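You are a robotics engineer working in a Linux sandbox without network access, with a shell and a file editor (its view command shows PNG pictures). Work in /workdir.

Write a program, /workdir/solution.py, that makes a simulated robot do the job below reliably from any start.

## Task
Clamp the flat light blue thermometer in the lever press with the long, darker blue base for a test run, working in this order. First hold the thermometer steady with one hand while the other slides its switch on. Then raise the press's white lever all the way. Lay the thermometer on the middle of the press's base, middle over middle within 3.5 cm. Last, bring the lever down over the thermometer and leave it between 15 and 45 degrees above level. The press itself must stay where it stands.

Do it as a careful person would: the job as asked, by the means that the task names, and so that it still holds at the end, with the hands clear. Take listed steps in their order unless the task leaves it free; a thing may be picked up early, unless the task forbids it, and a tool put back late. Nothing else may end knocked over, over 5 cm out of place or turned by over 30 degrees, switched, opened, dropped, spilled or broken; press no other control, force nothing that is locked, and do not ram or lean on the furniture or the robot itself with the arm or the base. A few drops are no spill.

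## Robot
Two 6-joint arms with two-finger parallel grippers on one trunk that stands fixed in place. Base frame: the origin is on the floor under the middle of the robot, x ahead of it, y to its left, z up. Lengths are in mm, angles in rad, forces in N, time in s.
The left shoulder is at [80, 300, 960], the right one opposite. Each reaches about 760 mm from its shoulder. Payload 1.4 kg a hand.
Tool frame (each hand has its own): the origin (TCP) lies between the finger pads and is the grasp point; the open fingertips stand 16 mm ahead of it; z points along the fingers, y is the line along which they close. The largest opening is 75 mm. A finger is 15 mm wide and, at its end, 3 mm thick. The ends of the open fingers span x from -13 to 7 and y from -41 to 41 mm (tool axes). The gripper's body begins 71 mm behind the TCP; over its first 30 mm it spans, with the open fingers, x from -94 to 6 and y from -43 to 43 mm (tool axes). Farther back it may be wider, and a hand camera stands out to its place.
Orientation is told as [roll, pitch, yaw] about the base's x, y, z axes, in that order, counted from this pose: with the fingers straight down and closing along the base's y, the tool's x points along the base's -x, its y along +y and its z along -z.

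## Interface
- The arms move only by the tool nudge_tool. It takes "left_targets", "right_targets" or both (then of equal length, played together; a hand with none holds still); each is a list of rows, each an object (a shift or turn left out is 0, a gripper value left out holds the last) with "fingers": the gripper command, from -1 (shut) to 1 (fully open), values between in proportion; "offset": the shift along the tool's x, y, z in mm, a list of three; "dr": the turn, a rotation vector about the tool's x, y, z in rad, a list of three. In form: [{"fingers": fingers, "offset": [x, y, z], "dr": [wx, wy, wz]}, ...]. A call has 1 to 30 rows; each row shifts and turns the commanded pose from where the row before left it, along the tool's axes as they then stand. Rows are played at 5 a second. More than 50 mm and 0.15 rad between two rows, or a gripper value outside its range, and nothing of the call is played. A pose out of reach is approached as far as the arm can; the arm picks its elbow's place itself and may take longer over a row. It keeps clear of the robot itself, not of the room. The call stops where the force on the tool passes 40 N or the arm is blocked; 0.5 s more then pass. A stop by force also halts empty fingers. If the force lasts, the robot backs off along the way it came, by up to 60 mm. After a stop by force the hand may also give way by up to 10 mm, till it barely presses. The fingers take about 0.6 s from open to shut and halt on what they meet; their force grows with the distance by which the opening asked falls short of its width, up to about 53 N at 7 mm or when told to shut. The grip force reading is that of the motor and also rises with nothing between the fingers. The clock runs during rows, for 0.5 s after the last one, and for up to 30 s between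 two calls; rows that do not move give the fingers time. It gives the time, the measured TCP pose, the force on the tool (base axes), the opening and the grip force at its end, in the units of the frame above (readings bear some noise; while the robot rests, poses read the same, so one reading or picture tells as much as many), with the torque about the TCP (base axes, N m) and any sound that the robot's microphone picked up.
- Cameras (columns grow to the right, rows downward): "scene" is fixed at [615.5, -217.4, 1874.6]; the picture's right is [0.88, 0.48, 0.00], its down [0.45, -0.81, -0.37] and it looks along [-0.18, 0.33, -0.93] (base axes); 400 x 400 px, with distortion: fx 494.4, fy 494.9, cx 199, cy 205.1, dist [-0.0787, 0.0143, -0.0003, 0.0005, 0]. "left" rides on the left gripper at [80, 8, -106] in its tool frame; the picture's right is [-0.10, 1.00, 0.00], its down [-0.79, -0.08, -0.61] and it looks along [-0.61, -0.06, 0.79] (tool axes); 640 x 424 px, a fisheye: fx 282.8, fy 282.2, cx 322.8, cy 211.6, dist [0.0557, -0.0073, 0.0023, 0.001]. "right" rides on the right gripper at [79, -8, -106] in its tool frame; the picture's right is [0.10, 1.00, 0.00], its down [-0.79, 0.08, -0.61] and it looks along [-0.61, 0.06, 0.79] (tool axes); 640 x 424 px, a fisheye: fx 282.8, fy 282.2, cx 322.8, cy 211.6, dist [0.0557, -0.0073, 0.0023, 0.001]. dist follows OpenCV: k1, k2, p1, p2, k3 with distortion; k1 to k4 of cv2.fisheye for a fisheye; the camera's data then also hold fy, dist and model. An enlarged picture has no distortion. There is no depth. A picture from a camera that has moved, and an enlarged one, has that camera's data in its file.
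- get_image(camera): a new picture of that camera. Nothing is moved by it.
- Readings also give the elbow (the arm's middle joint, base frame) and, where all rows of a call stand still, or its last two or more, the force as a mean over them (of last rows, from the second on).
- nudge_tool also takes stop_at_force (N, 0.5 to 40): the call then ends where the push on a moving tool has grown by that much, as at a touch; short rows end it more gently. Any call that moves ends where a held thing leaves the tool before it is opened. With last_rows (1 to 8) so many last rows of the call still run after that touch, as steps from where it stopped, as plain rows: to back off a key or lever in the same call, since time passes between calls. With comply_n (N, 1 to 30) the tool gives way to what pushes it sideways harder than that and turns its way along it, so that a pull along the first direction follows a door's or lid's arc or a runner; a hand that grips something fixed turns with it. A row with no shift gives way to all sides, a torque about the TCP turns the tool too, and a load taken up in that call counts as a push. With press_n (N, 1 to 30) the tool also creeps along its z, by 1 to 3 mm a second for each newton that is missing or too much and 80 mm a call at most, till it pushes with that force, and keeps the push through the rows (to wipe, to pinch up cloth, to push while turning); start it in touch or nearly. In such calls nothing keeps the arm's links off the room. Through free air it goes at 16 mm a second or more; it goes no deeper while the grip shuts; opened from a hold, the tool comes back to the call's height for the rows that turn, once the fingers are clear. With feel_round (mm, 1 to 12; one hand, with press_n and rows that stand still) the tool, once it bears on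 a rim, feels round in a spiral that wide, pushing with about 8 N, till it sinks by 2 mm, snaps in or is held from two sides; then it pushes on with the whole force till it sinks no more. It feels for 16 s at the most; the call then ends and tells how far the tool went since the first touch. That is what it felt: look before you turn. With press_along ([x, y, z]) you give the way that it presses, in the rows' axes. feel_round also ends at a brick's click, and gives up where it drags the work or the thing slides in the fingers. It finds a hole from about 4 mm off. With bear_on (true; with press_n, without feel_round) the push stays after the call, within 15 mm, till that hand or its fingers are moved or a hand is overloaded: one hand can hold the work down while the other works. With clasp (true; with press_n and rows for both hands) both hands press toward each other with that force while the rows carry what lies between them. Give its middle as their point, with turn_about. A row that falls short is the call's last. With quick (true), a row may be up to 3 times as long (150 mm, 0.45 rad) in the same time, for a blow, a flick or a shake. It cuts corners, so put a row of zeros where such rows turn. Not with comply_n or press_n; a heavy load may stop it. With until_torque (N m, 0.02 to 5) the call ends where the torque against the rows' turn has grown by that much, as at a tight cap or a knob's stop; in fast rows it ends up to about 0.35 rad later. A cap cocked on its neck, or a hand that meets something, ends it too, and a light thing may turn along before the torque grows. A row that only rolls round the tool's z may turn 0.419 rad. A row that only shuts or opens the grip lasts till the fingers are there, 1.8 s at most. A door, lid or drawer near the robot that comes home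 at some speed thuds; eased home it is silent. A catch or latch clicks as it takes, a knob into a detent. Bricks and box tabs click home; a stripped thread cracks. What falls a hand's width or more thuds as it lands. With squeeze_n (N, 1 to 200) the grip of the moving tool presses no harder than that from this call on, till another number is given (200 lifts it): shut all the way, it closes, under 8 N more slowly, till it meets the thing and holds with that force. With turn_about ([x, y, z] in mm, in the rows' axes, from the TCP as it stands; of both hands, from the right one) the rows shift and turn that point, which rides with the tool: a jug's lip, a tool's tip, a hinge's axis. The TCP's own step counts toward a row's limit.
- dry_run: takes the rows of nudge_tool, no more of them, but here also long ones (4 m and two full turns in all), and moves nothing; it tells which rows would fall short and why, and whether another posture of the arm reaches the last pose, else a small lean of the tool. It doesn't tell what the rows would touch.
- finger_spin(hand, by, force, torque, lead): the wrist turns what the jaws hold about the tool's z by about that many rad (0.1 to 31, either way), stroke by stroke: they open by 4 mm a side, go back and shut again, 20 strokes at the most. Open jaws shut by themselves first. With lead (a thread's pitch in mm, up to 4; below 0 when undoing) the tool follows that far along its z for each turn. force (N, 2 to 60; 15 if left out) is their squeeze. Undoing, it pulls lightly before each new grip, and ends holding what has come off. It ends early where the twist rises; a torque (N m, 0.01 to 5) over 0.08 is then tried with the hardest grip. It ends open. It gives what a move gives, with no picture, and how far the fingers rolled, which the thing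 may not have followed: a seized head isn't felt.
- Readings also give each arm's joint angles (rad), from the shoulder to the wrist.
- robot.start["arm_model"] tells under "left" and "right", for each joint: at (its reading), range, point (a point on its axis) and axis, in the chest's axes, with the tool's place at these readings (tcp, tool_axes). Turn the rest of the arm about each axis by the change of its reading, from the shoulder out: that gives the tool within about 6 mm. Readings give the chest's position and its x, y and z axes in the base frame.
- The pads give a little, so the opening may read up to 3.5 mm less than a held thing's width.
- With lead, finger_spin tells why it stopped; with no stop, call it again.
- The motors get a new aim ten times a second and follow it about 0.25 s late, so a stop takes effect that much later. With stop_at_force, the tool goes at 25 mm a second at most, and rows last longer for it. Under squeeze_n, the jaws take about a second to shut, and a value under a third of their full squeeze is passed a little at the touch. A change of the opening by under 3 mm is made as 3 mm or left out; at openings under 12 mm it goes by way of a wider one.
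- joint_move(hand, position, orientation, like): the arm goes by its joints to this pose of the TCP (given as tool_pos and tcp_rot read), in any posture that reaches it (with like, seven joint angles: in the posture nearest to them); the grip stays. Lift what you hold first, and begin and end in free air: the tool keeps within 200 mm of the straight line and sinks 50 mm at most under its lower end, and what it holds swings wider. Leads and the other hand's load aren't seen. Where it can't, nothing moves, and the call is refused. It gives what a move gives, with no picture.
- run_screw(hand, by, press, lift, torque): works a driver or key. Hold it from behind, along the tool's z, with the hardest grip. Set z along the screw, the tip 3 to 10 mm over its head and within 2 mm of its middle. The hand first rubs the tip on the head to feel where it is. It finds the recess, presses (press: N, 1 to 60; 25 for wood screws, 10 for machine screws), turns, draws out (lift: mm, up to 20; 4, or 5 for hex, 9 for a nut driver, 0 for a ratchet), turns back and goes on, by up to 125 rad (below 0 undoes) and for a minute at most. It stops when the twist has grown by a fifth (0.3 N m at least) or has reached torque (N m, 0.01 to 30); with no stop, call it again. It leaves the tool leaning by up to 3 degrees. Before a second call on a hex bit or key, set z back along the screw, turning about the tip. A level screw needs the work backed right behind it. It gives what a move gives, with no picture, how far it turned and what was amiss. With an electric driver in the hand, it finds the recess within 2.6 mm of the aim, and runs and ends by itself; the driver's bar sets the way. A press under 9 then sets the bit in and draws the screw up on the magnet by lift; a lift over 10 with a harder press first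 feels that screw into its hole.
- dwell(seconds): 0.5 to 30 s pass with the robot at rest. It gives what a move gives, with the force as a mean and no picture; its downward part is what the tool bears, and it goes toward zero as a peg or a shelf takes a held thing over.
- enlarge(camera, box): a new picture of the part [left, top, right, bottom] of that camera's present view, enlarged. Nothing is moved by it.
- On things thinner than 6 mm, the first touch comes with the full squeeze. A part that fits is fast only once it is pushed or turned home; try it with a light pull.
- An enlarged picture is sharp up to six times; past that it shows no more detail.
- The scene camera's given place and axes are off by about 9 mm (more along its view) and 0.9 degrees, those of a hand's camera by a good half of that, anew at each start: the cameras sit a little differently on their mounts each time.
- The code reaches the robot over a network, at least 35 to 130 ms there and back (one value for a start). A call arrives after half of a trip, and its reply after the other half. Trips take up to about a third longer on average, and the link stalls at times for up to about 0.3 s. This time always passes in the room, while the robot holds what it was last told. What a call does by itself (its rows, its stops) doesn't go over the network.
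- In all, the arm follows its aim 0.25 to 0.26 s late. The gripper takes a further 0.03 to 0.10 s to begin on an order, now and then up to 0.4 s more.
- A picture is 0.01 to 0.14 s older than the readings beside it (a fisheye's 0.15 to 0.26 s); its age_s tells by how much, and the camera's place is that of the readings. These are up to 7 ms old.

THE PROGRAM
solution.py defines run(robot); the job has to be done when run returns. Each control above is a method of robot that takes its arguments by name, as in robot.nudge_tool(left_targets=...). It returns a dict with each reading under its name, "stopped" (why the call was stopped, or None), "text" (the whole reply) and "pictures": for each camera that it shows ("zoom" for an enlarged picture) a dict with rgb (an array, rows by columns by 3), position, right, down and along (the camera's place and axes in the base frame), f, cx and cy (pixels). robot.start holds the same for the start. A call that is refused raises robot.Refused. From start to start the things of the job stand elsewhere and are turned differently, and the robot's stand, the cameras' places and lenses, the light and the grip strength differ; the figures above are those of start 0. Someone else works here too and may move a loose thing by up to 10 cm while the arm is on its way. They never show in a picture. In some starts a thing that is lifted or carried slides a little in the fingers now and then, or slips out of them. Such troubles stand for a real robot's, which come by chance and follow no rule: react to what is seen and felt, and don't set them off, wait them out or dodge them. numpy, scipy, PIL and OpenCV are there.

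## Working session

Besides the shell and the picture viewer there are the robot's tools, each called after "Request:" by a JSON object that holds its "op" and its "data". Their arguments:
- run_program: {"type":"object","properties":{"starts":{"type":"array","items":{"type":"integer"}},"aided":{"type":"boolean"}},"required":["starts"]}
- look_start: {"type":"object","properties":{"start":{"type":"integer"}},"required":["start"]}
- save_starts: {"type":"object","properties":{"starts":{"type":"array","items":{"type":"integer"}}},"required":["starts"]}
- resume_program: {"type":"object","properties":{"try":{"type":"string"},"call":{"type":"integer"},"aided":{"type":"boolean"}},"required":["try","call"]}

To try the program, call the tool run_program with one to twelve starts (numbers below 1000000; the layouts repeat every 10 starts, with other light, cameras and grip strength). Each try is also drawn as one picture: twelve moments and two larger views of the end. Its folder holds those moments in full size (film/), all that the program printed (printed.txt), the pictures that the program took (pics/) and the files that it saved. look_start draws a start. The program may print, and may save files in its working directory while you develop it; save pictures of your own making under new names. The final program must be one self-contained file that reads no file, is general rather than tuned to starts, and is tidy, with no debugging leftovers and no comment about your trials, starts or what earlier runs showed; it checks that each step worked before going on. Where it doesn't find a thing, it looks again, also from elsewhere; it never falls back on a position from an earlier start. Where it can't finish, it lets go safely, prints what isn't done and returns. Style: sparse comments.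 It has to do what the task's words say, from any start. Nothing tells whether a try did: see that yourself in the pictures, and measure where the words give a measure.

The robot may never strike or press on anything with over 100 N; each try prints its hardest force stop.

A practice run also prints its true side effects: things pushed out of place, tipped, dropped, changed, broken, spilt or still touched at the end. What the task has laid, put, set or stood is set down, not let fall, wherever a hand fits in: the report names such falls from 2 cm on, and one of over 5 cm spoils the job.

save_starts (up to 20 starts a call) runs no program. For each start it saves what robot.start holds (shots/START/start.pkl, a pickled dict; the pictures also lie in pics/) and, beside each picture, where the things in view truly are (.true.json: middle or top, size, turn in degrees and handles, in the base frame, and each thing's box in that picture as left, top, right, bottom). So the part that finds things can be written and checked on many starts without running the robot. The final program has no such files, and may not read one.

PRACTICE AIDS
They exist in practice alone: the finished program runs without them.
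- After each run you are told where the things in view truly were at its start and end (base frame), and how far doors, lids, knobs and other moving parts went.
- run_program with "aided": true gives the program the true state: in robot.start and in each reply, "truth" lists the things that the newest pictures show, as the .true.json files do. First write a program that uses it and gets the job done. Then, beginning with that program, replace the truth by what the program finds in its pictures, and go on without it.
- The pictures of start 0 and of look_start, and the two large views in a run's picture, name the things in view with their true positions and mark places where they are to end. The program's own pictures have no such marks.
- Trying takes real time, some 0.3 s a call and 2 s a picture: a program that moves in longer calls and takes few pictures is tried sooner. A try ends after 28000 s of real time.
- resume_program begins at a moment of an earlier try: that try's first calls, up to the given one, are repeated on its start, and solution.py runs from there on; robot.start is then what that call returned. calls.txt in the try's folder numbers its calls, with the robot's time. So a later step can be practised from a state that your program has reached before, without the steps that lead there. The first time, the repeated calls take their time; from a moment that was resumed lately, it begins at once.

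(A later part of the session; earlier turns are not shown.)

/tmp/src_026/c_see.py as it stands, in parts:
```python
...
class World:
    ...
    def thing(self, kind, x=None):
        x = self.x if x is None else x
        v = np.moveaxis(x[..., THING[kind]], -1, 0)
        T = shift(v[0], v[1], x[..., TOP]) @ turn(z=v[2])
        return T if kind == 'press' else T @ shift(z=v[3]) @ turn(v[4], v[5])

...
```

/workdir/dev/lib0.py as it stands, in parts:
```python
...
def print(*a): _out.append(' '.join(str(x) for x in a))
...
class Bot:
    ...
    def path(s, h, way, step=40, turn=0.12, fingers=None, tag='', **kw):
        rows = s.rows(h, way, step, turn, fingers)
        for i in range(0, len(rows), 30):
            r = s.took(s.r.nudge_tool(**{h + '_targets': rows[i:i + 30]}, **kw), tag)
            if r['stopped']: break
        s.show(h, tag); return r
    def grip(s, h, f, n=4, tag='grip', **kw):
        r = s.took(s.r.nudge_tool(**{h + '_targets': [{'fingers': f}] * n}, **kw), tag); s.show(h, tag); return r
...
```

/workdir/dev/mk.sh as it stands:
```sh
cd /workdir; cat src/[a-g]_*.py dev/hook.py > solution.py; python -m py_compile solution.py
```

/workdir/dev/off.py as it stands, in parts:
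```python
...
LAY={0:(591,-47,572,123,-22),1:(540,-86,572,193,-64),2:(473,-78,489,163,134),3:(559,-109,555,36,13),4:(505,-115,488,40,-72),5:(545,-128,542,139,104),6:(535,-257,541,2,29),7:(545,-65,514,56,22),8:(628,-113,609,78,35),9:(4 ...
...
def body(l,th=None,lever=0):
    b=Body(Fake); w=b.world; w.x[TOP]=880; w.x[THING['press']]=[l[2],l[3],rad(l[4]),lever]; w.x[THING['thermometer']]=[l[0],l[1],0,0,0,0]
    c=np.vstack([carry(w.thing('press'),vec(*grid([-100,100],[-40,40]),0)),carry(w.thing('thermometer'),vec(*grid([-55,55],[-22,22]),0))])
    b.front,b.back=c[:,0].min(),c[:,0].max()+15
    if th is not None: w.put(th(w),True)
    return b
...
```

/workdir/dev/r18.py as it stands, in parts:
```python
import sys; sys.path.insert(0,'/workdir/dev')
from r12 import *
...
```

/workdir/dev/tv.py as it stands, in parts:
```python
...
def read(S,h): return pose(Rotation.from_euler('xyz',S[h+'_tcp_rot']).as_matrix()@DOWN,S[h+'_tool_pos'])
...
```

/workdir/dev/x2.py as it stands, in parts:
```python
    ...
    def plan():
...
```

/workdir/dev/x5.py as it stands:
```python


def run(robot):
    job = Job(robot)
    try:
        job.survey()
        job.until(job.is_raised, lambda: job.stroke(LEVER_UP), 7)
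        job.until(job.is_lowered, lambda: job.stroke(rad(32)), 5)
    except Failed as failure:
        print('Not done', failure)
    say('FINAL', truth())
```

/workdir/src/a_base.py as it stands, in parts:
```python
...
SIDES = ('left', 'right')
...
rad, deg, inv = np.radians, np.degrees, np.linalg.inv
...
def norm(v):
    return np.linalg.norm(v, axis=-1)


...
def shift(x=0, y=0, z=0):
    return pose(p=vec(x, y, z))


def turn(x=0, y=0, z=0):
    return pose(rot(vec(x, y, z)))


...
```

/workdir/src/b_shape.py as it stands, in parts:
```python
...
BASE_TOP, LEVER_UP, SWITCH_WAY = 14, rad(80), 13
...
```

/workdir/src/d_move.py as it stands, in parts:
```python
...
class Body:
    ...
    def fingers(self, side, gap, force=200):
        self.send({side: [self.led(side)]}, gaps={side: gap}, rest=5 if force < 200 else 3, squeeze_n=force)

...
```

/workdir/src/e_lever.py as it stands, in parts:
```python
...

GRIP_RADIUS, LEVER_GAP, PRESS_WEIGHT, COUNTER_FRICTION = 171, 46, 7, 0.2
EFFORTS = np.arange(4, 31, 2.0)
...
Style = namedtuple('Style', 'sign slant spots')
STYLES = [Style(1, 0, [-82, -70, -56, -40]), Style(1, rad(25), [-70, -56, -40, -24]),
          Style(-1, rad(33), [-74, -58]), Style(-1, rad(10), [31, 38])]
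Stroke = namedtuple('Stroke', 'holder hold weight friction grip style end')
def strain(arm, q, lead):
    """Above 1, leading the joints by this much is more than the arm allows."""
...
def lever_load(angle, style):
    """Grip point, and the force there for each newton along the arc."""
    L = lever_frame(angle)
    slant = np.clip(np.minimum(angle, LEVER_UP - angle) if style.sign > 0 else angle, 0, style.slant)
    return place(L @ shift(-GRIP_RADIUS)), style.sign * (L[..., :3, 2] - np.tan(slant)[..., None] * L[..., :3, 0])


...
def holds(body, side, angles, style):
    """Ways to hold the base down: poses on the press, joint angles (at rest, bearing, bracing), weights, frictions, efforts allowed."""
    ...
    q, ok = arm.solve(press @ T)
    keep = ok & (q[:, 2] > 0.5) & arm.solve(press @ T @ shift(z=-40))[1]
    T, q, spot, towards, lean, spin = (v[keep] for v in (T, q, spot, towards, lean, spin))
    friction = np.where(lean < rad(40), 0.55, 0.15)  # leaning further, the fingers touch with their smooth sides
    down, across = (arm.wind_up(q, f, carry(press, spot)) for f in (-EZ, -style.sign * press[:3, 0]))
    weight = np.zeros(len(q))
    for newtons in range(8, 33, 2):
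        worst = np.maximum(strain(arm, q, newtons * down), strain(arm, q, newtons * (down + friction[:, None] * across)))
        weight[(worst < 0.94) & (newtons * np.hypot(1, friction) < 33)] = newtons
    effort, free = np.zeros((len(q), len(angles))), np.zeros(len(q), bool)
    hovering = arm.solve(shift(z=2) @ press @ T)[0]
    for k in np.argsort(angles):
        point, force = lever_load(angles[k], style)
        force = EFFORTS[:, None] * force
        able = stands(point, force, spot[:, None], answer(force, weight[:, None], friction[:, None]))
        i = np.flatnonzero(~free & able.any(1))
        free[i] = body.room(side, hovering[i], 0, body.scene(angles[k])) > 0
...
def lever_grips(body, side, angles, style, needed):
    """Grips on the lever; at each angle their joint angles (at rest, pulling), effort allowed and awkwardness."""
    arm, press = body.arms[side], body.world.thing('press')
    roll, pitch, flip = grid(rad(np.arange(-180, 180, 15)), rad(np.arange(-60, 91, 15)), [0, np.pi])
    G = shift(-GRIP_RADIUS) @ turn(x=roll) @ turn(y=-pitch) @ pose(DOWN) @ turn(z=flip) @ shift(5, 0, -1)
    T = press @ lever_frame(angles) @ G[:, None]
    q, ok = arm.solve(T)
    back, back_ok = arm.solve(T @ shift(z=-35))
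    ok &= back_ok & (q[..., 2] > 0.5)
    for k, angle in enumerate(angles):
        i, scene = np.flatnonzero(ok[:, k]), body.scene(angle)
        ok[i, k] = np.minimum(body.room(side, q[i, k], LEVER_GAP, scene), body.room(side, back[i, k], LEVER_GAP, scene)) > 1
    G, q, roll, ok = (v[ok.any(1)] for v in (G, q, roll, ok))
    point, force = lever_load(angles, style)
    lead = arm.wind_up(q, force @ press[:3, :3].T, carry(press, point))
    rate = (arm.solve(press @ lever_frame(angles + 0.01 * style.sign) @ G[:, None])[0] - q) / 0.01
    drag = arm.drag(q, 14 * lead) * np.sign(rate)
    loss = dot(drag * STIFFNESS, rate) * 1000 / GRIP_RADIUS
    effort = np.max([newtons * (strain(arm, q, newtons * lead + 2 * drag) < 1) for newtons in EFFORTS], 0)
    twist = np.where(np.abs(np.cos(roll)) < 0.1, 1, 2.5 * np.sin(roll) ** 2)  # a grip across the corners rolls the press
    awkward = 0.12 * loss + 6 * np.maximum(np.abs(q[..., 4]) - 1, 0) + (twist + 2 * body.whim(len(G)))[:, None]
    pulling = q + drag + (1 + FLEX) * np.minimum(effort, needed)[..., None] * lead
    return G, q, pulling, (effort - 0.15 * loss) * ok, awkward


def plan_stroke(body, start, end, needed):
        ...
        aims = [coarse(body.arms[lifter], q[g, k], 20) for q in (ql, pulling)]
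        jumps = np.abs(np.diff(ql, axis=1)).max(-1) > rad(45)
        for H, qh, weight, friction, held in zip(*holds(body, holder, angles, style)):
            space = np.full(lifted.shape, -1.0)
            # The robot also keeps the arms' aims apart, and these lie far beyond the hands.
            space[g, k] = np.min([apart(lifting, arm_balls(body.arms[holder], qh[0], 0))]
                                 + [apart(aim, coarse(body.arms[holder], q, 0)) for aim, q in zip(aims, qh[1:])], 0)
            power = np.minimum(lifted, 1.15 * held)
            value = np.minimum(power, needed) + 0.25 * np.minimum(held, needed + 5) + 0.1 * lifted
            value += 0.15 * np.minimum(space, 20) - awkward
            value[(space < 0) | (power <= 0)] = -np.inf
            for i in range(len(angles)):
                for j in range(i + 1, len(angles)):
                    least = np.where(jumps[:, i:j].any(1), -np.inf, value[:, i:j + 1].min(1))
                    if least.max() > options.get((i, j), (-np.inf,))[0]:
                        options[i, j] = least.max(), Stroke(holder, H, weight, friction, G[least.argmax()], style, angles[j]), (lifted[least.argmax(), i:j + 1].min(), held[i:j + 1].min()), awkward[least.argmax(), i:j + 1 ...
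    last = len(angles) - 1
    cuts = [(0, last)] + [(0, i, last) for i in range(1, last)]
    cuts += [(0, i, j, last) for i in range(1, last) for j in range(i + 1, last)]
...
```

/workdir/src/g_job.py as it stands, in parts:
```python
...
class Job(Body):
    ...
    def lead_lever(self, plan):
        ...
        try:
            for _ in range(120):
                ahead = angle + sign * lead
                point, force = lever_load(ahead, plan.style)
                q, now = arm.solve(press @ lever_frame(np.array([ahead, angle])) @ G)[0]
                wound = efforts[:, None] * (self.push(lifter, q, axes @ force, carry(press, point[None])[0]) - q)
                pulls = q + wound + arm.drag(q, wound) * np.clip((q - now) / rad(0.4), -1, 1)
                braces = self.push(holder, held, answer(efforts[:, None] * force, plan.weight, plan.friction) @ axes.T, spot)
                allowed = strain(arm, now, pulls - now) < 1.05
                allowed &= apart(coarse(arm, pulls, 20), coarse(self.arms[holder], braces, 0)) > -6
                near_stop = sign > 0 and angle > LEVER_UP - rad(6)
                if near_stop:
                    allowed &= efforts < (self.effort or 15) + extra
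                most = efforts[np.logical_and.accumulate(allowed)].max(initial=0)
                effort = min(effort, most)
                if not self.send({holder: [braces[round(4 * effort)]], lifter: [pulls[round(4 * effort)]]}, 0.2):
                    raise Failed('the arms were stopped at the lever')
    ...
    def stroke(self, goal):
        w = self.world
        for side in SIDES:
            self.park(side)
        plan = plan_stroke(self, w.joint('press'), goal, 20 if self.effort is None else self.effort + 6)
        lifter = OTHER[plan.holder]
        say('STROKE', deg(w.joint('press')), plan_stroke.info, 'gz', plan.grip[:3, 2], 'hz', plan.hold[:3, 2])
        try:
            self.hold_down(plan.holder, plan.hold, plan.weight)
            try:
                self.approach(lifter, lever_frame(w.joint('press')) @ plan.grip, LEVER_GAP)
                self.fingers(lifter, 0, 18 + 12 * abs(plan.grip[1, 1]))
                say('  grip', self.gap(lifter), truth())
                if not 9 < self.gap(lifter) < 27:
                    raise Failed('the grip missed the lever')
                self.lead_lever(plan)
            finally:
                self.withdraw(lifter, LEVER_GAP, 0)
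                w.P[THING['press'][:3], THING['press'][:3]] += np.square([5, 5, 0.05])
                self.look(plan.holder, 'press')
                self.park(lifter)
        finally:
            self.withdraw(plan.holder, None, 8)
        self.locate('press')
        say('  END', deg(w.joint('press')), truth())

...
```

```bash
cd /workdir && cat > dev/sub.py <<'E'
def sub(p,*pairs):
    p='/workdir/src/'+p; s=open(p).read()
    for a,b in zip(pairs[::2],pairs[1::2]):
        assert s.count(a)==1,(p,a,s.count(a)); s=s.replace(a,b)
    open(p,'w').write(s)
E
python - <<'E'
import sys; sys.path.insert(0,'/workdir/dev')
from sub import sub
sub('e_lever.py','''STYLES = [Style(1, 0, [-82, -70, -56, -40]), Style(1, rad(25), [-70, -56, -40, -24]),
          Style(-1, rad(33), [-74, -58]), Style(-1, rad(10), [31, 38])]''','''STYLES = [Style(1, 0, [-82, -70, -56, -40]), Style(1, rad(25), [-70, -56, -40, -24]), Style(1, rad(40), [-70, -56]),
          Style(-1, rad(33), [-74, -58]), Style(-1, rad(56), [-74, -58]), Style(-1, rad(10), [31, 38])]''',
'np.minimum(angle, LEVER_UP - angle) if','np.minimum(angle, 1.6 * (LEVER_UP - angle)) if',
'''    effort = np.max([newtons * (strain(arm, q, newtons * lead + 2 * drag) < 1) for newtons in EFFORTS], 0)
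''','''    effort = np.max([newtons * (strain(arm, q, newtons * lead + 2 * drag) < 1) for newtons in EFFORTS], 0)
    effort = np.minimum(effort, MOST_FORCE / norm(force))
''','GRIP_RADIUS, LEVER_GAP, PRESS_WEIGHT, COUNTER_FRICTION = 171, 46, 7, 0.2','GRIP_RADIUS, LEVER_GAP, PRESS_WEIGHT, COUNTER_FRICTION, MOST_FORCE = 171, 46, 7, 0.2, 32',
'np.hypot(1, friction) < 33','np.hypot(1, friction) < MOST_FORCE + 1',
'''            value = np.minimum(power, needed) + 0.25 * np.minimum(held, needed + 5) + 0.1 * lifted
            value += 0.15 * np.minimum(space, 20) - awkward
''','''            value = np.minimum(power, needed) + np.minimum(power, 0.75 * needed) + 0.25 * np.minimum(held, needed + 5)
            value += 0.1 * lifted + 0.15 * np.minimum(space, 20) - awkward
''')
sub('g_job.py','allowed = strain(arm, now, pulls - now) < 1.05','allowed = (strain(arm, now, pulls - now) < 1.05) & (efforts * norm(force) < MOST_FORCE)',
'self.fingers(lifter, 0, 18 + 12 * abs(plan.grip[1, 1]))','self.fingers(lifter, 0, (18 + 12 * abs(plan.grip[1, 1])) / np.cos(plan.style.slant))')
E
export OMP_NUM_THREADS=1; (python dev/off.py up > /tmp/up1.txt &  python dev/off.py dn > /tmp/dn1.txt; wait); cat /tmp/up1.txt /tmp/dn1.txt
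```

```text
0 UP [10r l27 h20 a3.3 s17 W20- sl25] [40r l20 h18 a4.8 s20 W18- sl40] [80l l17 h18 a2.7 s20 W24+ sl0] at -56,-7 lean 60 gz [ 0.7 -0.4 -0.6] 27
1 UP [30r l24 h12 a3.7 s20 W12- sl25] [50r l14 h10 a3.4 s27 W12- sl40] [80l l12 h20 a2.6 s42 W26+ sl0] at -40,-7 lean 54 gz [ 0.7  0.2 -0.7] 15
2 UP [30r l19 h18 a3.5 s11 W18- sl25] [50r l27 h14 a2.0 s3 W16+ sl0] [80r l27 h14 a2.0 s15 W18+ sl0] at -56,7 lean 54 gz [-0.5  0.2 -0.8] 23
3 UP [40r l27 h20 a5.1 s4 W26- sl25] [60r l21 h18 a3.3 s12 W22+ sl0] [80l l26 h20 a3.3 s13 W26+ sl0] at -56,-7 lean 48 gz [ 0.  -1.  -0.3] 35
4 UP [10r l27 h18 a2.5 s0 W18- sl25] [30l l20 h18 a2.0 s3 W32- sl0] [80l l22 h20 a2.4 s18 W28+ sl0] at -56,-7 lean 54 gz [ 0.7 -0.2 -0.7] 34
5 UP [30r l16 h16 a2.1 s11 W20- sl25] [80r l20 h12 a2.4 s2 W16+ sl0] at -24,14 lean 54 gz [-0.5 -0.2 -0.8] 20
6 UP [30r l25 h22 a3.5 s8 W26- sl25] [50r l26 h22 a3.7 s15 W26+ sl0] [80r l24 h20 a3.8 s27 W26+ sl0] at -40,-7 lean 48 gz [-0.3 -0.8 -0.5] 35
7 UP [40r l25 h22 a3.8 s9 W28- sl25] [60r l27 h18 a3.1 s12 W22+ sl0] [80l l26 h20 a2.9 s18 W28+ sl0] at -56,-7 lean 54 gz [ 0.  -1.  -0.3] 42
8 UP [50r l17 h16 a5.2 s1 W20- sl40] [80r l19 h14 a2.3 s51 W18+ sl0] at -56,-7 lean 60 gz [ 0.  -0.9 -0.5] 23
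9 UP [20l l26 h20 a4.8 s23 W28- sl25] [80r l22 h18 a2.7 s7 W24+ sl0] at -24,14 lean 54 gz [ 0.9  0.4 -0.3] 39
0 DN [71l l15 h16 a1.9 s27 W32- sl33] [61l l17 h24 a2.4 s15 W24+ sl10] [33r l16 h22 a4.3 s19 W20- sl33] at -58,14 lean 48 gz [-0.5  0.9 -0. ] 8
1 DN [52l l11 h16 a3.0 s10 W32- sl33] [33r l22 h30 a2.0 s36 W12- sl33] at -58,-21 lean 48 gz [-0.3  0.9  0.2] 6
2 DN [33r l24 h18 a1.3 s14 W20+ sl33] at -58,21 lean 38 gz [ 0.  0. -1.] 10
3 DN [52l l19 h20 a2.7 s14 W24+ sl10] [33l l27 h30 a2.9 s11 W24+ sl10] at 38,7 lean 38 gz [0.3 0.5 0.8] 11
4 DN [61l l19 h22 a1.6 s22 W28+ sl33] [42l l19 h30 a2.2 s24 W32- sl33] [33r l21 h30 a1.1 s23 W18- sl33] at -58,7 lean 32 gz [ 0.3  0.5 -0.8] 11
5 DN [61r l25 h18 a1.3 s47 W20+ sl33] [33r l19 h30 a3.4 s26 W22+ sl33] at -58,21 lean 38 gz [ 0.3 -0.2 -0.9] 7
6 DN [52l l23 h18 a4.0 s19 W20+ sl10] [33r l21 h30 a3.0 s32 W32- sl33] at 38,7 lean 38 gz [0.3 0.7 0.7] 11
7 DN [61l l21 h20 a2.0 s23 W24+ sl10] [33r l23 h30 a3.8 s16 W30- sl33] at 38,7 lean 38 gz [0.3 0.3 0.9] 14
8 DN [61l l23 h18 a1.9 s7 W20+ sl10] [52l l19 h24 a1.5 s18 W20+ sl10] [33r l19 h30 a3.6 s36 W22- sl33] at 31,7 lean 38 gz [ 0. -0.  1.] 7
9 DN [42r l19 h22 a2.3 s19 W28+ sl33] [33r l25 h30 a1.2 s26 W28- sl33] at -58,-14 lean 32 gz [ 0.5 -0.6 -0.6] 13
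```

```bash
cd /workdir && cat > dev/off5.py <<'E'
import sys; sys.argv.append('x')
exec(open('/workdir/dev/off.py').read().split("if __name__")[0])
np.set_printoptions(precision=0)
for k in map(int,sys.argv[1].split(',')):
    b=body(LAY[k],lambda w:w.thing('press')@shift(-15,0,14)@turn(z=1.57),LEVER_UP); angles=np.linspace(LEVER_UP,rad(33),6)
    for side in SIDES:
        for st in STYLES[3:]+[Style(-1,rad(56),[31,38]),Style(-1,rad(33),[31,38])]:
            H,qh,W,fr,held=holds(b,side,angles,st); G,ql,_,lifted,awk=lever_grips(b,side,angles,st,20)
            hi=fr>.3
            print(k,side[0],int(deg(st.slant)),st.spots,'hold+',held[hi].max(0,initial=0),'W',W[hi].max(initial=0),'hold-',held[~hi].max(0,initial=0),'lift',lifted.max(0,initial=0))
E
OMP_NUM_THREADS=1 python dev/off5.py 0,1
```

```text
0 l 33 [-74, -58] hold+ [22. 30. 30. 30. 30. 30.] W 28.0 hold- [16. 22. 30. 30. 30. 30.] lift [23. 21. 24. 25. 26. 26.]
0 l 56 [-74, -58] hold+ [30. 30. 30. 30. 30. 30.] W 28.0 hold- [30. 30. 30. 30. 30. 30.] lift [11. 12. 14. 17. 23. 26.]
0 l 10 [31, 38] hold+ [20. 24. 28. 30.  0.  0.] W 24.0 hold- [10. 12. 14. 18. 26. 30.] lift [29. 29. 28. 29. 29. 29.]
0 l 56 [31, 38] hold+ [30. 30. 30.  0.  0.  0.] W 24.0 hold- [24. 30. 30. 30. 30. 30.] lift [11. 12. 14. 17. 23. 26.]
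0 l 33 [31, 38] hold+ [26. 30. 30. 30.  0.  0.] W 24.0 hold- [12. 18. 26. 30. 30. 30.] lift [23. 21. 24. 25. 26. 26.]
0 r 33 [-74, -58] hold+ [18. 28. 30. 30. 30. 30.] W 20.0 hold- [10. 14. 22. 30. 30. 30.] lift [15. 15. 15. 15. 17. 18.]
0 r 56 [-74, -58] hold+ [30. 30. 30. 30. 30. 30.] W 20.0 hold- [20. 30. 30. 30. 30. 30.] lift [ 7.  9.  9. 11. 15. 18.]
0 r 10 [31, 38] hold+ [0. 0. 0. 0. 0. 0.] W 0.0 hold- [ 6.  8.  8. 10. 16. 30.] lift [23. 23. 21. 23. 21. 22.]
0 r 56 [31, 38] hold+ [0. 0. 0. 0. 0. 0.] W 0.0 hold- [14. 30. 30. 30. 30. 30.] lift [ 7.  9.  9. 11. 15. 18.]
0 r 33 [31, 38] hold+ [0. 0. 0. 0. 0. 0.] W 0.0 hold- [ 8. 10. 16. 30. 30. 30.] lift [15. 15. 15. 15. 17. 18.]
1 l 33 [-74, -58] hold+ [22. 30. 30. 30. 30. 30.] W 28.0 hold- [16. 22. 30. 30. 30. 30.] lift [25. 22. 25. 25. 26. 26.]
1 l 56 [-74, -58] hold+ [30. 30. 30. 30. 30. 30.] W 28.0 hold- [30. 30. 30. 30. 30. 30.] lift [13. 13. 15. 18. 22. 26.]
1 l 10 [31, 38] hold+ [24. 28. 30. 30. 30. 30.] W 28.0 hold- [12. 10. 12. 16. 24. 30.] lift [29. 29. 29. 29. 29. 30.]
1 l 56 [31, 38] hold+ [30. 30. 30. 30. 30. 30.] W 28.0 hold- [26. 30. 30. 30. 30. 30.] lift [13. 13. 15. 18. 22. 26.]
1 l 33 [31, 38] hold+ [30. 30. 30. 30. 30. 30.] W 28.0 hold- [14. 18. 24. 30. 30. 30.] lift [25. 22. 25. 25. 26. 26.]
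1 r 33 [-74, -58] hold+ [0. 0. 0. 0. 0. 0.] W 0.0 hold- [ 6. 10. 14. 30. 30. 30.] lift [13. 11. 11. 11.  9.  8.]
1 r 56 [-74, -58] hold+ [0. 0. 0. 0. 0. 0.] W 0.0 hold- [12. 30. 30. 30. 30. 30.] lift [8. 7. 8. 8. 8. 8.]
1 r 10 [31, 38] hold+ [0. 0. 0. 0. 0. 0.] W 0.0 hold- [ 6.  6.  8. 10. 14. 26.] lift [19. 17. 13. 13. 11. 10.]
1 r 56 [31, 38] hold+ [0. 0. 0. 0. 0. 0.] W 0.0 hold- [12. 30. 30. 30. 30. 30.] lift [8. 7. 8. 8. 8. 8.]
1 r 33 [31, 38] hold+ [0. 0. 0. 0. 0. 0.] W 0.0 hold- [ 6. 10. 14. 30. 30. 30.] lift [13. 11. 11. 11.  9.  8.]
```

```bash
cd /workdir && sed -i 's/Style(-1, rad(56), \[-74, -58\])/Style(-1, rad(22), [-58, -50])/' src/e_lever.py && OMP_NUM_THREADS=1 python dev/off.py dn | cut -c1-130; cat src/[a-g]_*.py dev/x5.py dev/hook.py > solution.py && python -m py_compile solution.py && echo ok
```

```text
0 DN [52l l15 h14 a2.2 s8 W32- sl22] [33r l21 h30 a3.3 s10 W18+ sl33] at -50,21 lean 48 gz [-0.3  1.  -0. ] 9
1 DN [61l l13 h14 a3.1 s9 W32- sl22] [33r l18 h14 a2.6 s27 W12- sl33] at -50,-21 lean 48 gz [-0.3  0.9  0.2] 7
2 DN [33r l24 h18 a1.3 s14 W20+ sl33] at -58,21 lean 38 gz [ 0.  0. -1.] 11
3 DN [52l l19 h20 a2.7 s14 W24+ sl10] [33l l25 h28 a2.7 s40 W24- sl22] at 38,7 lean 38 gz [0.3 0.5 0.8] 12
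4 DN [61l l19 h22 a1.6 s22 W28+ sl33] [33l l19 h24 a1.5 s23 W32- sl22] at -58,7 lean 32 gz [ 0.3  0.5 -0.8] 13
5 DN [52r l21 h18 a1.7 s10 W20+ sl33] [33r l21 h24 a1.1 s22 W20- sl22] at -58,21 lean 38 gz [ 0.3 -0.5 -0.8] 9
6 DN [61l l21 h18 a2.0 s11 W20+ sl10] [33r l19 h24 a3.2 s32 W32- sl22] at 38,7 lean 38 gz [0.3 0.3 0.9] 13
7 DN [61l l21 h20 a2.0 s23 W24+ sl10] [33r l23 h30 a3.8 s16 W30- sl33] at 38,7 lean 38 gz [0.3 0.3 0.9] 15
8 DN [61l l23 h18 a1.9 s7 W20+ sl10] [52l l19 h24 a1.5 s18 W20+ sl10] [33r l23 h26 a3.8 s16 W22- sl22] at 31,7 lean 38 gz [ 0. -0.
9 DN [42r l19 h22 a2.3 s19 W28+ sl33] [33r l29 h30 a1.2 s26 W24- sl22] at -58,-14 lean 32 gz [ 0.5 -0.6 -0.6] 16
ok
```

```bash
cd /workdir && sh dev/mk.sh && echo ok
```

```text
ok
```

Request:
{"op": "run_program", "data": {"starts": [200,210,201,221,222,216], "aided": true}}

```text
start 200: the program ran to its end; ended at 700 s after 432 calls; force stops 0; side effects: none; picture: runs/027_start200/film.png
truly, at the start (base frame, mm): bath thermometer middle [591.0, -47.0, 891.0], turned -90.0 degrees; bath thermometer switch middle [556.0, -41.0, 907.0], slid to 0.0 (shut 0.0, open 13.0); pill crusher lever middle [577.0, 121.0, 926.0], turned to -0.0 degrees (shut 0.0, open 80.0); pill crusher middle [572.0, 123.0, 910.0], turned -22.0 degrees; brush cup middle [548.0, -530.0, 928.0], turned 0.0 degrees; press-on nail holder middle [678.0, 280.0, 894.0], turned -90.0 degrees; heated hair brush switch middle [698.0, -271.0, 916.0], slid to -0.0 (shut 0.0, open 13.0); powder brush middle [520.0, -650.0, 888.0], turned 0.0 degrees; comb middle [683.0, -450.0, 883.0], turned -90.0 degrees; heat mat middle [698.0, -180.0, 881.0], turned -90.0 degrees; nail lamp start button middle [693.0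, 415.0, 968.0], slid to -0.0 (shut 0.0, open 3.0); heated hair brush middle [698.0, -180.0, 901.0], turned -90.0 degrees; left vanity bench cupboard door middle [437.0, 380.0, 495.0], turned to 0.0 degrees (shut 0.0, open 94.0); press-on nail holder middle [733.0, 280.0, 894.0], turned -90.0 degrees; powder brush middle [520.0, -685.0, 888.0], turned 0.0 degrees
truly, at the end (base frame, mm): bath thermometer middle [555.0, 148.0, 905.0], turned -163.0 degrees; bath thermometer switch middle [538.0, 179.0, 921.0], slid to 13.0 (shut 0.0, open 13.0); pill crusher lever middle [591.0, 136.0, 968.0], turned to 32.1 degrees (shut 0.0, open 80.0); pill crusher middle [576.0, 140.0, 910.0], turned -16.0 degrees; brush cup middle [548.0, -530.0, 928.0], turned 0.0 degrees; press-on nail holder middle [678.0, 280.0, 894.0], turned -90.0 degrees; nail lamp start button middle [693.0, 415.0, 968.0], slid to -0.0 (shut 0.0, open 3.0); heated hair brush switch middle [698.0, -271.0, 916.0], slid to -0.0 (shut 0.0, open 13.0); powder brush middle [520.0, -650.0, 888.0], turned 0.0 degrees; comb middle [683.0, -450.0, 883.0], turned -90.0 degrees; heat mat middle [698.0, -180.0, 881.0], turned -90.0 degrees; heated hair brush middle [698.0, -180.0, 901.0], turned -90.0 degrees
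truly, parts that move: bath thermometer switch slides from 0 (shut) to 13 (open) mm: 0 at the start, 0 to 13 on the way, 13 at the end; pill crusher lever turns from 0 (shut) to 80 (open) degrees: -0 at the start, -0 to 80 on the way, 32.1 at the end; heated hair brush switch slides from 0 (shut) to 13 (open) mm: -0 at the start, -0 to -0 on the way, -0 at the end; nail lamp start button slides from 0 (shut) to 3 (open) mm: -0 at the start, -0 to -0 on the way, -0 at the end; left vanity bench cupboard door turns from 0 (shut) to 94 (open) degrees: 0 at the start, 0 to 0 on the way, 0 at the end; powder compact lid turns from 0 (shut) to 125 (open) degrees: -0 at the start, -0 to -0 on the way, -0 at the end; make-up mirror switch slides from 0 (shut) to 13 (open) mm: 0 at the start, 0 to 0 on the way, 0 at the end; make-up mirror head turns from 0 (shut) to 30 (open) degrees: 0 at the start, 0 to 0 on the way, 0 at the end

start 210: the program ran to its end; ended at 572 s after 340 calls; force stops 0; side effects: none; picture: runs/027_start210/film.png
truly, at the start (base frame, mm): bath thermometer middle [591.0, -47.0, 891.0], turned -90.0 degrees; bath thermometer switch middle [556.0, -41.0, 907.0], slid to 0.0 (shut 0.0, open 13.0); pill crusher lever middle [577.0, 121.0, 926.0], turned to -0.0 degrees (shut 0.0, open 80.0); pill crusher middle [572.0, 123.0, 910.0], turned -22.0 degrees; brush cup middle [548.0, -530.0, 928.0], turned 0.0 degrees; press-on nail holder middle [678.0, 280.0, 894.0], turned -90.0 degrees; heated hair brush switch middle [698.0, -271.0, 916.0], slid to -0.0 (shut 0.0, open 13.0); powder brush middle [520.0, -650.0, 888.0], turned 0.0 degrees; comb middle [683.0, -450.0, 883.0], turned -90.0 degrees; heat mat middle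 [698.0, -180.0, 881.0], turned -90.0 degrees; nail lamp start button middle [693.0, 415.0, 968.0], slid to -0.0 (shut 0.0, open 3.0); heated hair brush middle [698.0, -180.0, 901.0], turned -90.0 degrees; left vanity bench cupboard door middle [437.0, 380.0, 495.0], turned to 0.0 degrees (shut 0.0, open 94.0); press-on nail holder middle [733.0, 280.0, 894.0], turned -90.0 degrees; powder brush middle [520.0, -685.0, 888.0], turned 0.0 degrees
truly, at the end (base frame, mm): bath thermometer middle [551.0, 145.0, 905.0], turned -166.0 degrees; bath thermometer switch middle [536.0, 177.0, 921.0], slid to 13.0 (shut 0.0, open 13.0); pill crusher lever middle [591.0, 130.0, 971.0], turned to 33.9 degrees (shut 0.0, open 80.0); pill crusher middle [575.0, 135.0, 910.0], turned -16.0 degrees; brush cup middle [548.0, -530.0, 928.0], turned 0.0 degrees; press-on nail holder middle [678.0, 280.0, 894.0], turned -90.0 degrees; nail lamp start button middle [693.0, 415.0, 968.0], slid to -0.0 (shut 0.0, open 3.0); heated hair brush switch middle [698.0, -271.0, 916.0], slid to -0.0 (shut 0.0, open 13.0); powder brush middle [520.0, -650.0, 888.0], turned 0.0 degrees; comb middle [683.0, -450.0, 883.0], turned -90.0 degrees; heat mat middle [698.0, -180.0, 881.0], turned -90.0 degrees; heated hair brush middle [698.0, -180.0, 901.0], turned -90.0 degrees
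truly, parts that move: bath thermometer switch slides from 0 (shut) to 13 (open) mm: 0 at the start, 0 to 13 on the way, 13 at the end; pill crusher lever turns from 0 (shut) to 80 (open) degrees: -0 at the start, -0 to 80 on the way, 33.9 at the end; heated hair brush switch slides from 0 (shut) to 13 (open) mm: -0 at the start, -0 to -0 on the way, -0 at the end; nail lamp start button slides from 0 (shut) to 3 (open) mm: -0 at the start, -0 to -0 on the way, -0 at the end; left vanity bench cupboard door turns from 0 (shut) to 94 (open) degrees: 0 at the start, 0 to 0 on the way, 0 at the end; powder compact lid turns from 0 (shut) to 125 (open) degrees: -0 at the start, -0 to -0 on the way, -0 at the end; make-up mirror switch slides from 0 (shut) to 13 (open) mm: 0 at the start, 0 to 0 on the way, 0 at the end; make-up mirror head turns from 0 (shut) to 30 (open) degrees: 0 at the start, 0 to 0 on the way, 0 at the end

start 201: the program ran to its end; ended at 408 s after 180 calls; force stops 0; side effects: none; picture: runs/027_start201/film.png
truly, at the start (base frame, mm): bath thermometer middle [540.0, -86.0, 891.0], turned -90.0 degrees; bath thermometer switch middle [505.0, -80.0, 907.0], slid to 0.0 (shut 0.0, open 13.0); pill crusher lever middle [574.0, 188.0, 926.0], turned to -0.0 degrees (shut 0.0, open 80.0); pill crusher middle [572.0, 193.0, 910.0], turned -64.0 degrees; brush cup middle [548.0, -480.0, 928.0], turned 0.0 degrees; powder brush middle [520.0, -600.0, 888.0], turned 0.0 degrees; press-on nail holder middle [678.0, 330.0, 894.0], turned -90.0 degrees; powder brush middle [520.0, -635.0, 888.0], turned 0.0 degrees; comb middle [683.0, -400.0, 883.0], turned -90.0 degrees; heated hair brush switch middle [698.0, -221.0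, 916.0], slid to -0.0 (shut 0.0, open 13.0); heat mat middle [698.0, -130.0, 881.0], turned -90.0 degrees; press-on nail holder middle [733.0, 330.0, 894.0], turned -90.0 degrees; nail lamp start button middle [693.0, 465.0, 968.0], slid to -0.0 (shut 0.0, open 3.0); left vanity bench cupboard door middle [437.0, 430.0, 495.0], turned to 0.0 degrees (shut 0.0, open 94.0); heated hair brush middle [698.0, -130.0, 901.0], turned -90.0 degrees
truly, at the end (base frame, mm): bath thermometer middle [527.0, -186.0, 891.0], turned -173.0 degrees; bath thermometer switch middle [515.0, -152.0, 907.0], slid to 13.0 (shut 0.0, open 13.0); pill crusher lever middle [582.0, 183.0, 966.0], turned to 29.7 degrees (shut 0.0, open 80.0); pill crusher middle [576.0, 195.0, 910.0], turned -65.0 degrees; brush cup middle [548.0, -480.0, 928.0], turned 0.0 degrees; powder brush middle [520.0, -600.0, 888.0], turned 0.0 degrees; press-on nail holder middle [678.0, 330.0, 894.0], turned -90.0 degrees; powder brush middle [520.0, -635.0, 888.0], turned 0.0 degrees; heated hair brush switch middle [698.0, -221.0, 916.0], slid to -0.0 (shut 0.0, open 13.0); nail lamp start button middle [693.0, 465.0, 968.0], slid to -0.0 (shut 0.0, open 3.0); comb middle [683.0, -400.0, 883.0], turned -90.0 degrees; press-on nail holder middle [733.0, 330.0, 894.0], turned -90.0 degrees
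truly, parts that move: bath thermometer switch slides from 0 (shut) to 13 (open) mm: 0 at the start, 0 to 13 on the way, 13 at the end; pill crusher lever turns from 0 (shut) to 80 (open) degrees: -0 at the start, -0 to 29.9 on the way, 29.7 at the end; heated hair brush switch slides from 0 (shut) to 13 (open) mm: -0 at the start, -0 to -0 on the way, -0 at the end; nail lamp start button slides from 0 (shut) to 3 (open) mm: -0 at the start, -0 to -0 on the way, -0 at the end; left vanity bench cupboard door turns from 0 (shut) to 94 (open) degrees: 0 at the start, 0 to 0 on the way, 0 at the end; powder compact lid turns from 0 (shut) to 125 (open) degrees: -0 at the start, -0 to -0 on the way, -0 at the end; make-up mirror switch slides from 0 (shut) to 13 (open) mm: 0 at the start, 0 to 0 on the way, 0 at the end; brush washer start button slides from 0 (shut) to 3 (open) mm: -0 at the start, -0 to -0 on the way, -0 at the end
Not done: raising the lever, laying the thermometer on the base, lowering the lever (the right hand did not get to the press).

start 221: the program ran to its end; ended at 368 s after 149 calls; force stops 0; side effects: none; picture: runs/027_start221/film.png
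truly, at the start (base frame, mm): bath thermometer middle [540.0, -86.0, 891.0], turned -90.0 degrees; bath thermometer switch middle [505.0, -80.0, 907.0], slid to 0.0 (shut 0.0, open 13.0); pill crusher lever middle [574.0, 188.0, 926.0], turned to -0.0 degrees (shut 0.0, open 80.0); pill crusher middle [572.0, 193.0, 910.0], turned -64.0 degrees; brush cup middle [548.0, -480.0, 928.0], turned 0.0 degrees; powder brush middle [520.0, -600.0, 888.0], turned 0.0 degrees; press-on nail holder middle [678.0, 330.0, 894.0], turned -90.0 degrees; powder brush middle [520.0, -635.0, 888.0], turned 0.0 degrees; comb middle [683.0, -400.0, 883.0], turned -90.0 degrees; heated hair brush switch middle [698.0, -221.0, 916.0], slid to -0.0 (shut 0.0, open 13.0); heat mat middle [698.0, -130.0, 881.0], turned -90.0 degrees; press-on nail holder middle [733.0, 330.0, 894.0], turned -90.0 degrees; nail lamp start button middle [693.0, 465.0, 968.0], slid to -0.0 (shut 0.0, open 3.0); left vanity bench cupboard door middle [437.0, 430.0, 495.0], turned to 0.0 degrees (shut 0.0, open 94.0); heated hair brush middle [698.0, -130.0, 901.0], turned -90.0 degrees
truly, at the end (base frame, mm): bath thermometer middle [502.0, -228.0, 891.0], turned -171.0 degrees; bath thermometer switch middle [490.0, -195.0, 907.0], slid to 13.0 (shut 0.0, open 13.0); pill crusher lever middle [580.0, 191.0, 926.0], turned to -0.0 degrees (shut 0.0, open 80.0); pill crusher middle [578.0, 196.0, 910.0], turned -67.0 degrees; brush cup middle [548.0, -480.0, 928.0], turned 0.0 degrees; powder brush middle [520.0, -600.0, 888.0], turned 0.0 degrees; press-on nail holder middle [678.0, 330.0, 894.0], turned -90.0 degrees; powder brush middle [520.0, -635.0, 888.0], turned 0.0 degrees; heated hair brush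 switch middle [698.0, -221.0, 916.0], slid to -0.0 (shut 0.0, open 13.0); comb middle [683.0, -400.0, 883.0], turned -90.0 degrees; nail lamp start button middle [693.0, 465.0, 968.0], slid to -0.0 (shut 0.0, open 3.0); press-on nail holder middle [733.0, 330.0, 894.0], turned -90.0 degrees
truly, parts that move: bath thermometer switch slides from 0 (shut) to 13 (open) mm: 0 at the start, 0 to 13 on the way, 13 at the end; pill crusher lever turns from 0 (shut) to 80 (open) degrees: -0 at the start, -0 to -0 on the way, -0 at the end; heated hair brush switch slides from 0 (shut) to 13 (open) mm: -0 at the start, -0 to -0 on the way, -0 at the end; nail lamp start button slides from 0 (shut) to 3 (open) mm: -0 at the start, -0 to -0 on the way, -0 at the end; left vanity bench cupboard door turns from 0 (shut) to 94 (open) degrees: 0 at the start, 0 to 0 on the way, 0 at the end; powder compact lid turns from 0 (shut) to 125 (open) degrees: -0 at the start, -0 to -0 on the way, -0 at the end; make-up mirror switch slides from 0 (shut) to 13 (open) mm: 0 at the start, 0 to 0 on the way, 0 at the end; brush washer start button slides from 0 (shut) to 3 (open) mm: -0 at the start, -0 to -0 on the way, -0 at the end
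Not done: raising the lever, laying the thermometer on the base, lowering the lever (the holding hand did not see the press).

start 222: the program ran to its end; ended at 443 s after 281 calls; force stops 0; side effects: none; picture: runs/027_start222/film.png
truly, at the start (base frame, mm): bath thermometer middle [473.0, -78.0, 891.0], turned -90.0 degrees; bath thermometer switch middle [438.0, -72.0, 907.0], slid to 0.0 (shut 0.0, open 13.0); pill crusher lever middle [485.0, 167.0, 926.0], turned to -0.0 degrees (shut 0.0, open 80.0); pill crusher middle [489.0, 163.0, 910.0], turned 134.0 degrees; brush cup middle [498.0, -480.0, 928.0], turned 0.0 degrees; press-on nail holder middle [628.0, 330.0, 894.0], turned -90.0 degrees; powder brush middle [470.0, -600.0, 888.0], turned 0.0 degrees; comb middle [633.0, -400.0, 883.0], turned -90.0 degrees; heated hair brush switch middle [648.0, -221.0, 916.0], slid to -0.0 (shut 0.0, open 13.0); powder brush middle [470.0, -635.0, 888.0], turned 0.0 degrees; press-on nail holder middle [683.0, 330.0, 894.0], turned -90.0 degrees; heat mat middle [648.0, -130.0, 881.0], turned -90.0 degrees; nail lamp start button middle [643.0, 465.0, 968.0], slid to -0.0 (shut 0.0, open 3.0); heated hair brush middle [648.0, -130.0, 901.0], turned -90.0 degrees; left vanity bench cupboard door middle [387.0, 430.0, 495.0], turned to 0.0 degrees (shut 0.0, open 94.0); nail lamp middle [673.0, 510.0, 922.0], turned -90.0 degrees
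truly, at the end (base frame, mm): bath thermometer middle [494.0, 151.0, 905.0], turned -47.0 degrees; bath thermometer switch middle [473.0, 122.0, 921.0], slid to 13.0 (shut 0.0, open 13.0); pill crusher lever middle [479.0, 175.0, 969.0], turned to 32.3 degrees (shut 0.0, open 80.0); pill crusher middle [489.0, 164.0, 910.0], turned 134.0 degrees; brush cup middle [498.0, -480.0, 928.0], turned 0.0 degrees; press-on nail holder middle [628.0, 330.0, 894.0], turned -90.0 degrees; powder brush middle [470.0, -600.0, 888.0], turned 0.0 degrees; heated hair brush switch middle [648.0, -221.0, 916.0], slid to -0.0 (shut 0.0, open 13.0); nail lamp start button middle [643.0, 465.0, 968.0], slid to -0.0 (shut 0.0, open 3.0); comb middle [633.0, -400.0, 883.0], turned -90.0 degrees; press-on nail holder middle [683.0, 330.0, 894.0], turned -90.0 degrees; powder brush middle [470.0, -635.0, 888.0], turned 0.0 degrees; heat mat middle [648.0, -130.0, 881.0], turned -90.0 degrees; heated hair brush middle [648.0, -130.0, 901.0], turned -90.0 degrees; nail lamp middle [673.0, 510.0, 922.0], turned -90.0 degrees
truly, parts that move: bath thermometer switch slides from 0 (shut) to 13 (open) mm: 0 at the start, 0 to 13 on the way, 13 at the end; pill crusher lever turns from 0 (shut) to 80 (open) degrees: -0 at the start, -0 to 80 on the way, 32.3 at the end; heated hair brush switch slides from 0 (shut) to 13 (open) mm: -0 at the start, -0 to -0 on the way, -0 at the end; nail lamp start button slides from 0 (shut) to 3 (open) mm: -0 at the start, -0 to -0 on the way, -0 at the end; left vanity bench cupboard door turns from 0 (shut) to 94 (open) degrees: 0 at the start, 0 to 0 on the way, 0 at the end; powder compact lid turns from 0 (shut) to 125 (open) degrees: -0 at the start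, -0 to -0 on the way, -0 at the end; brush washer start button slides from 0 (shut) to 3 (open) mm: -0 at the start, -0 to -0 on the way, -0 at the end; felt bit turns from 0 (shut) to 360 (open) degrees: -0 at the start, -0 to -0 on the way, -0 at the end

start 216: the program ran to its end; ended at 532 s after 319 calls; force stops 0; side effects: none; picture: runs/027_start216/film.png
truly, at the start (base frame, mm): bath thermometer middle [535.0, -257.0, 891.0], turned -90.0 degrees; bath thermometer switch middle [500.0, -251.0, 907.0], slid to 0.0 (shut 0.0, open 13.0); pill crusher lever middle [546.0, 5.0, 926.0], turned to -0.0 degrees (shut 0.0, open 80.0); pill crusher middle [541.0, 2.0, 910.0], turned 29.0 degrees; brush cup middle [548.0, -580.0, 928.0], turned 0.0 degrees; press-on nail holder middle [678.0, 230.0, 894.0], turned -90.0 degrees; heated hair brush switch middle [698.0, -321.0, 916.0], slid to -0.0 (shut 0.0, open 13.0); heat mat middle [698.0, -230.0, 881.0], turned -90.0 degrees; nail lamp start button middle [693.0, 365.0, 968.0], slid to -0.0 (shut 0.0, open 3.0); heated hair brush middle [698.0, -230.0, 901.0], turned -90.0 degrees; left vanity bench cupboard door middle [437.0, 330.0, 495.0], turned to 0.0 degrees (shut 0.0, open 94.0); comb middle [683.0, -500.0, 883.0], turned -90.0 degrees; press-on nail holder middle [733.0, 230.0, 894.0], turned -90.0 degrees; nail lamp middle [723.0, 410.0, 922.0], turned -90.0 degrees; powder brush middle [520.0, -700.0, 888.0], turned 0.0 degrees; right vanity bench cupboard door middle [437.0, -130.0, 495.0], turned to 0.0 degrees (shut 0.0, open 94.0)
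truly, at the end (base frame, mm): bath thermometer middle [539.0, 17.0, 910.0], turned 166.0 degrees; bath thermometer switch middle [537.0, 54.0, 924.0], slid to 13.0 (shut 0.0, open 13.0); pill crusher lever middle [563.0, 6.0, 968.0], turned to 31.3 degrees (shut 0.0, open 80.0); pill crusher middle [550.0, -1.0, 910.0], turned 26.0 degrees; brush cup middle [548.0, -580.0, 928.0], turned 0.0 degrees; nail lamp start button middle [693.0, 365.0, 968.0], slid to -0.0 (shut 0.0, open 3.0); press-on nail holder middle [678.0, 230.0, 894.0], turned -90.0 degrees; heated hair brush switch middle [698.0, -321.0, 916.0], slid to -0.0 (shut 0.0, open 13.0); heated hair brush middle [698.0, -230.0, 901.0], turned -90.0 degrees; heat mat middle [698.0, -230.0, 881.0], turned -90.0 degrees
truly, parts that move: bath thermometer switch slides from 0 (shut) to 13 (open) mm: 0 at the start, 0 to 13 on the way, 13 at the end; pill crusher lever turns from 0 (shut) to 80 (open) degrees: -0 at the start, -0 to 80 on the way, 31.3 at the end; heated hair brush switch slides from 0 (shut) to 13 (open) mm: -0 at the start, -0 to -0 on the way, -0 at the end; nail lamp start button slides from 0 (shut) to 3 (open) mm: -0 at the start, -0 to -0 on the way, -0 at the end; left vanity bench cupboard door turns from 0 (shut) to 94 (open) degrees: 0 at the start, 0 to 0 on the way, 0 at the end; right vanity bench cupboard door turns from 0 (shut) to 94 (open) degrees: 0 at the start, 0 to 0 on the way, 0 at the end; powder compact lid turns from 0 (shut) to 125 (open) degrees: -0 at the start, -0 to -0 on the way, -0 at the end; make-up mirror switch slides from 0 (shut) to 13 (open) mm: 0 at the start, 0 to 0 on the way, 0 at the end
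```

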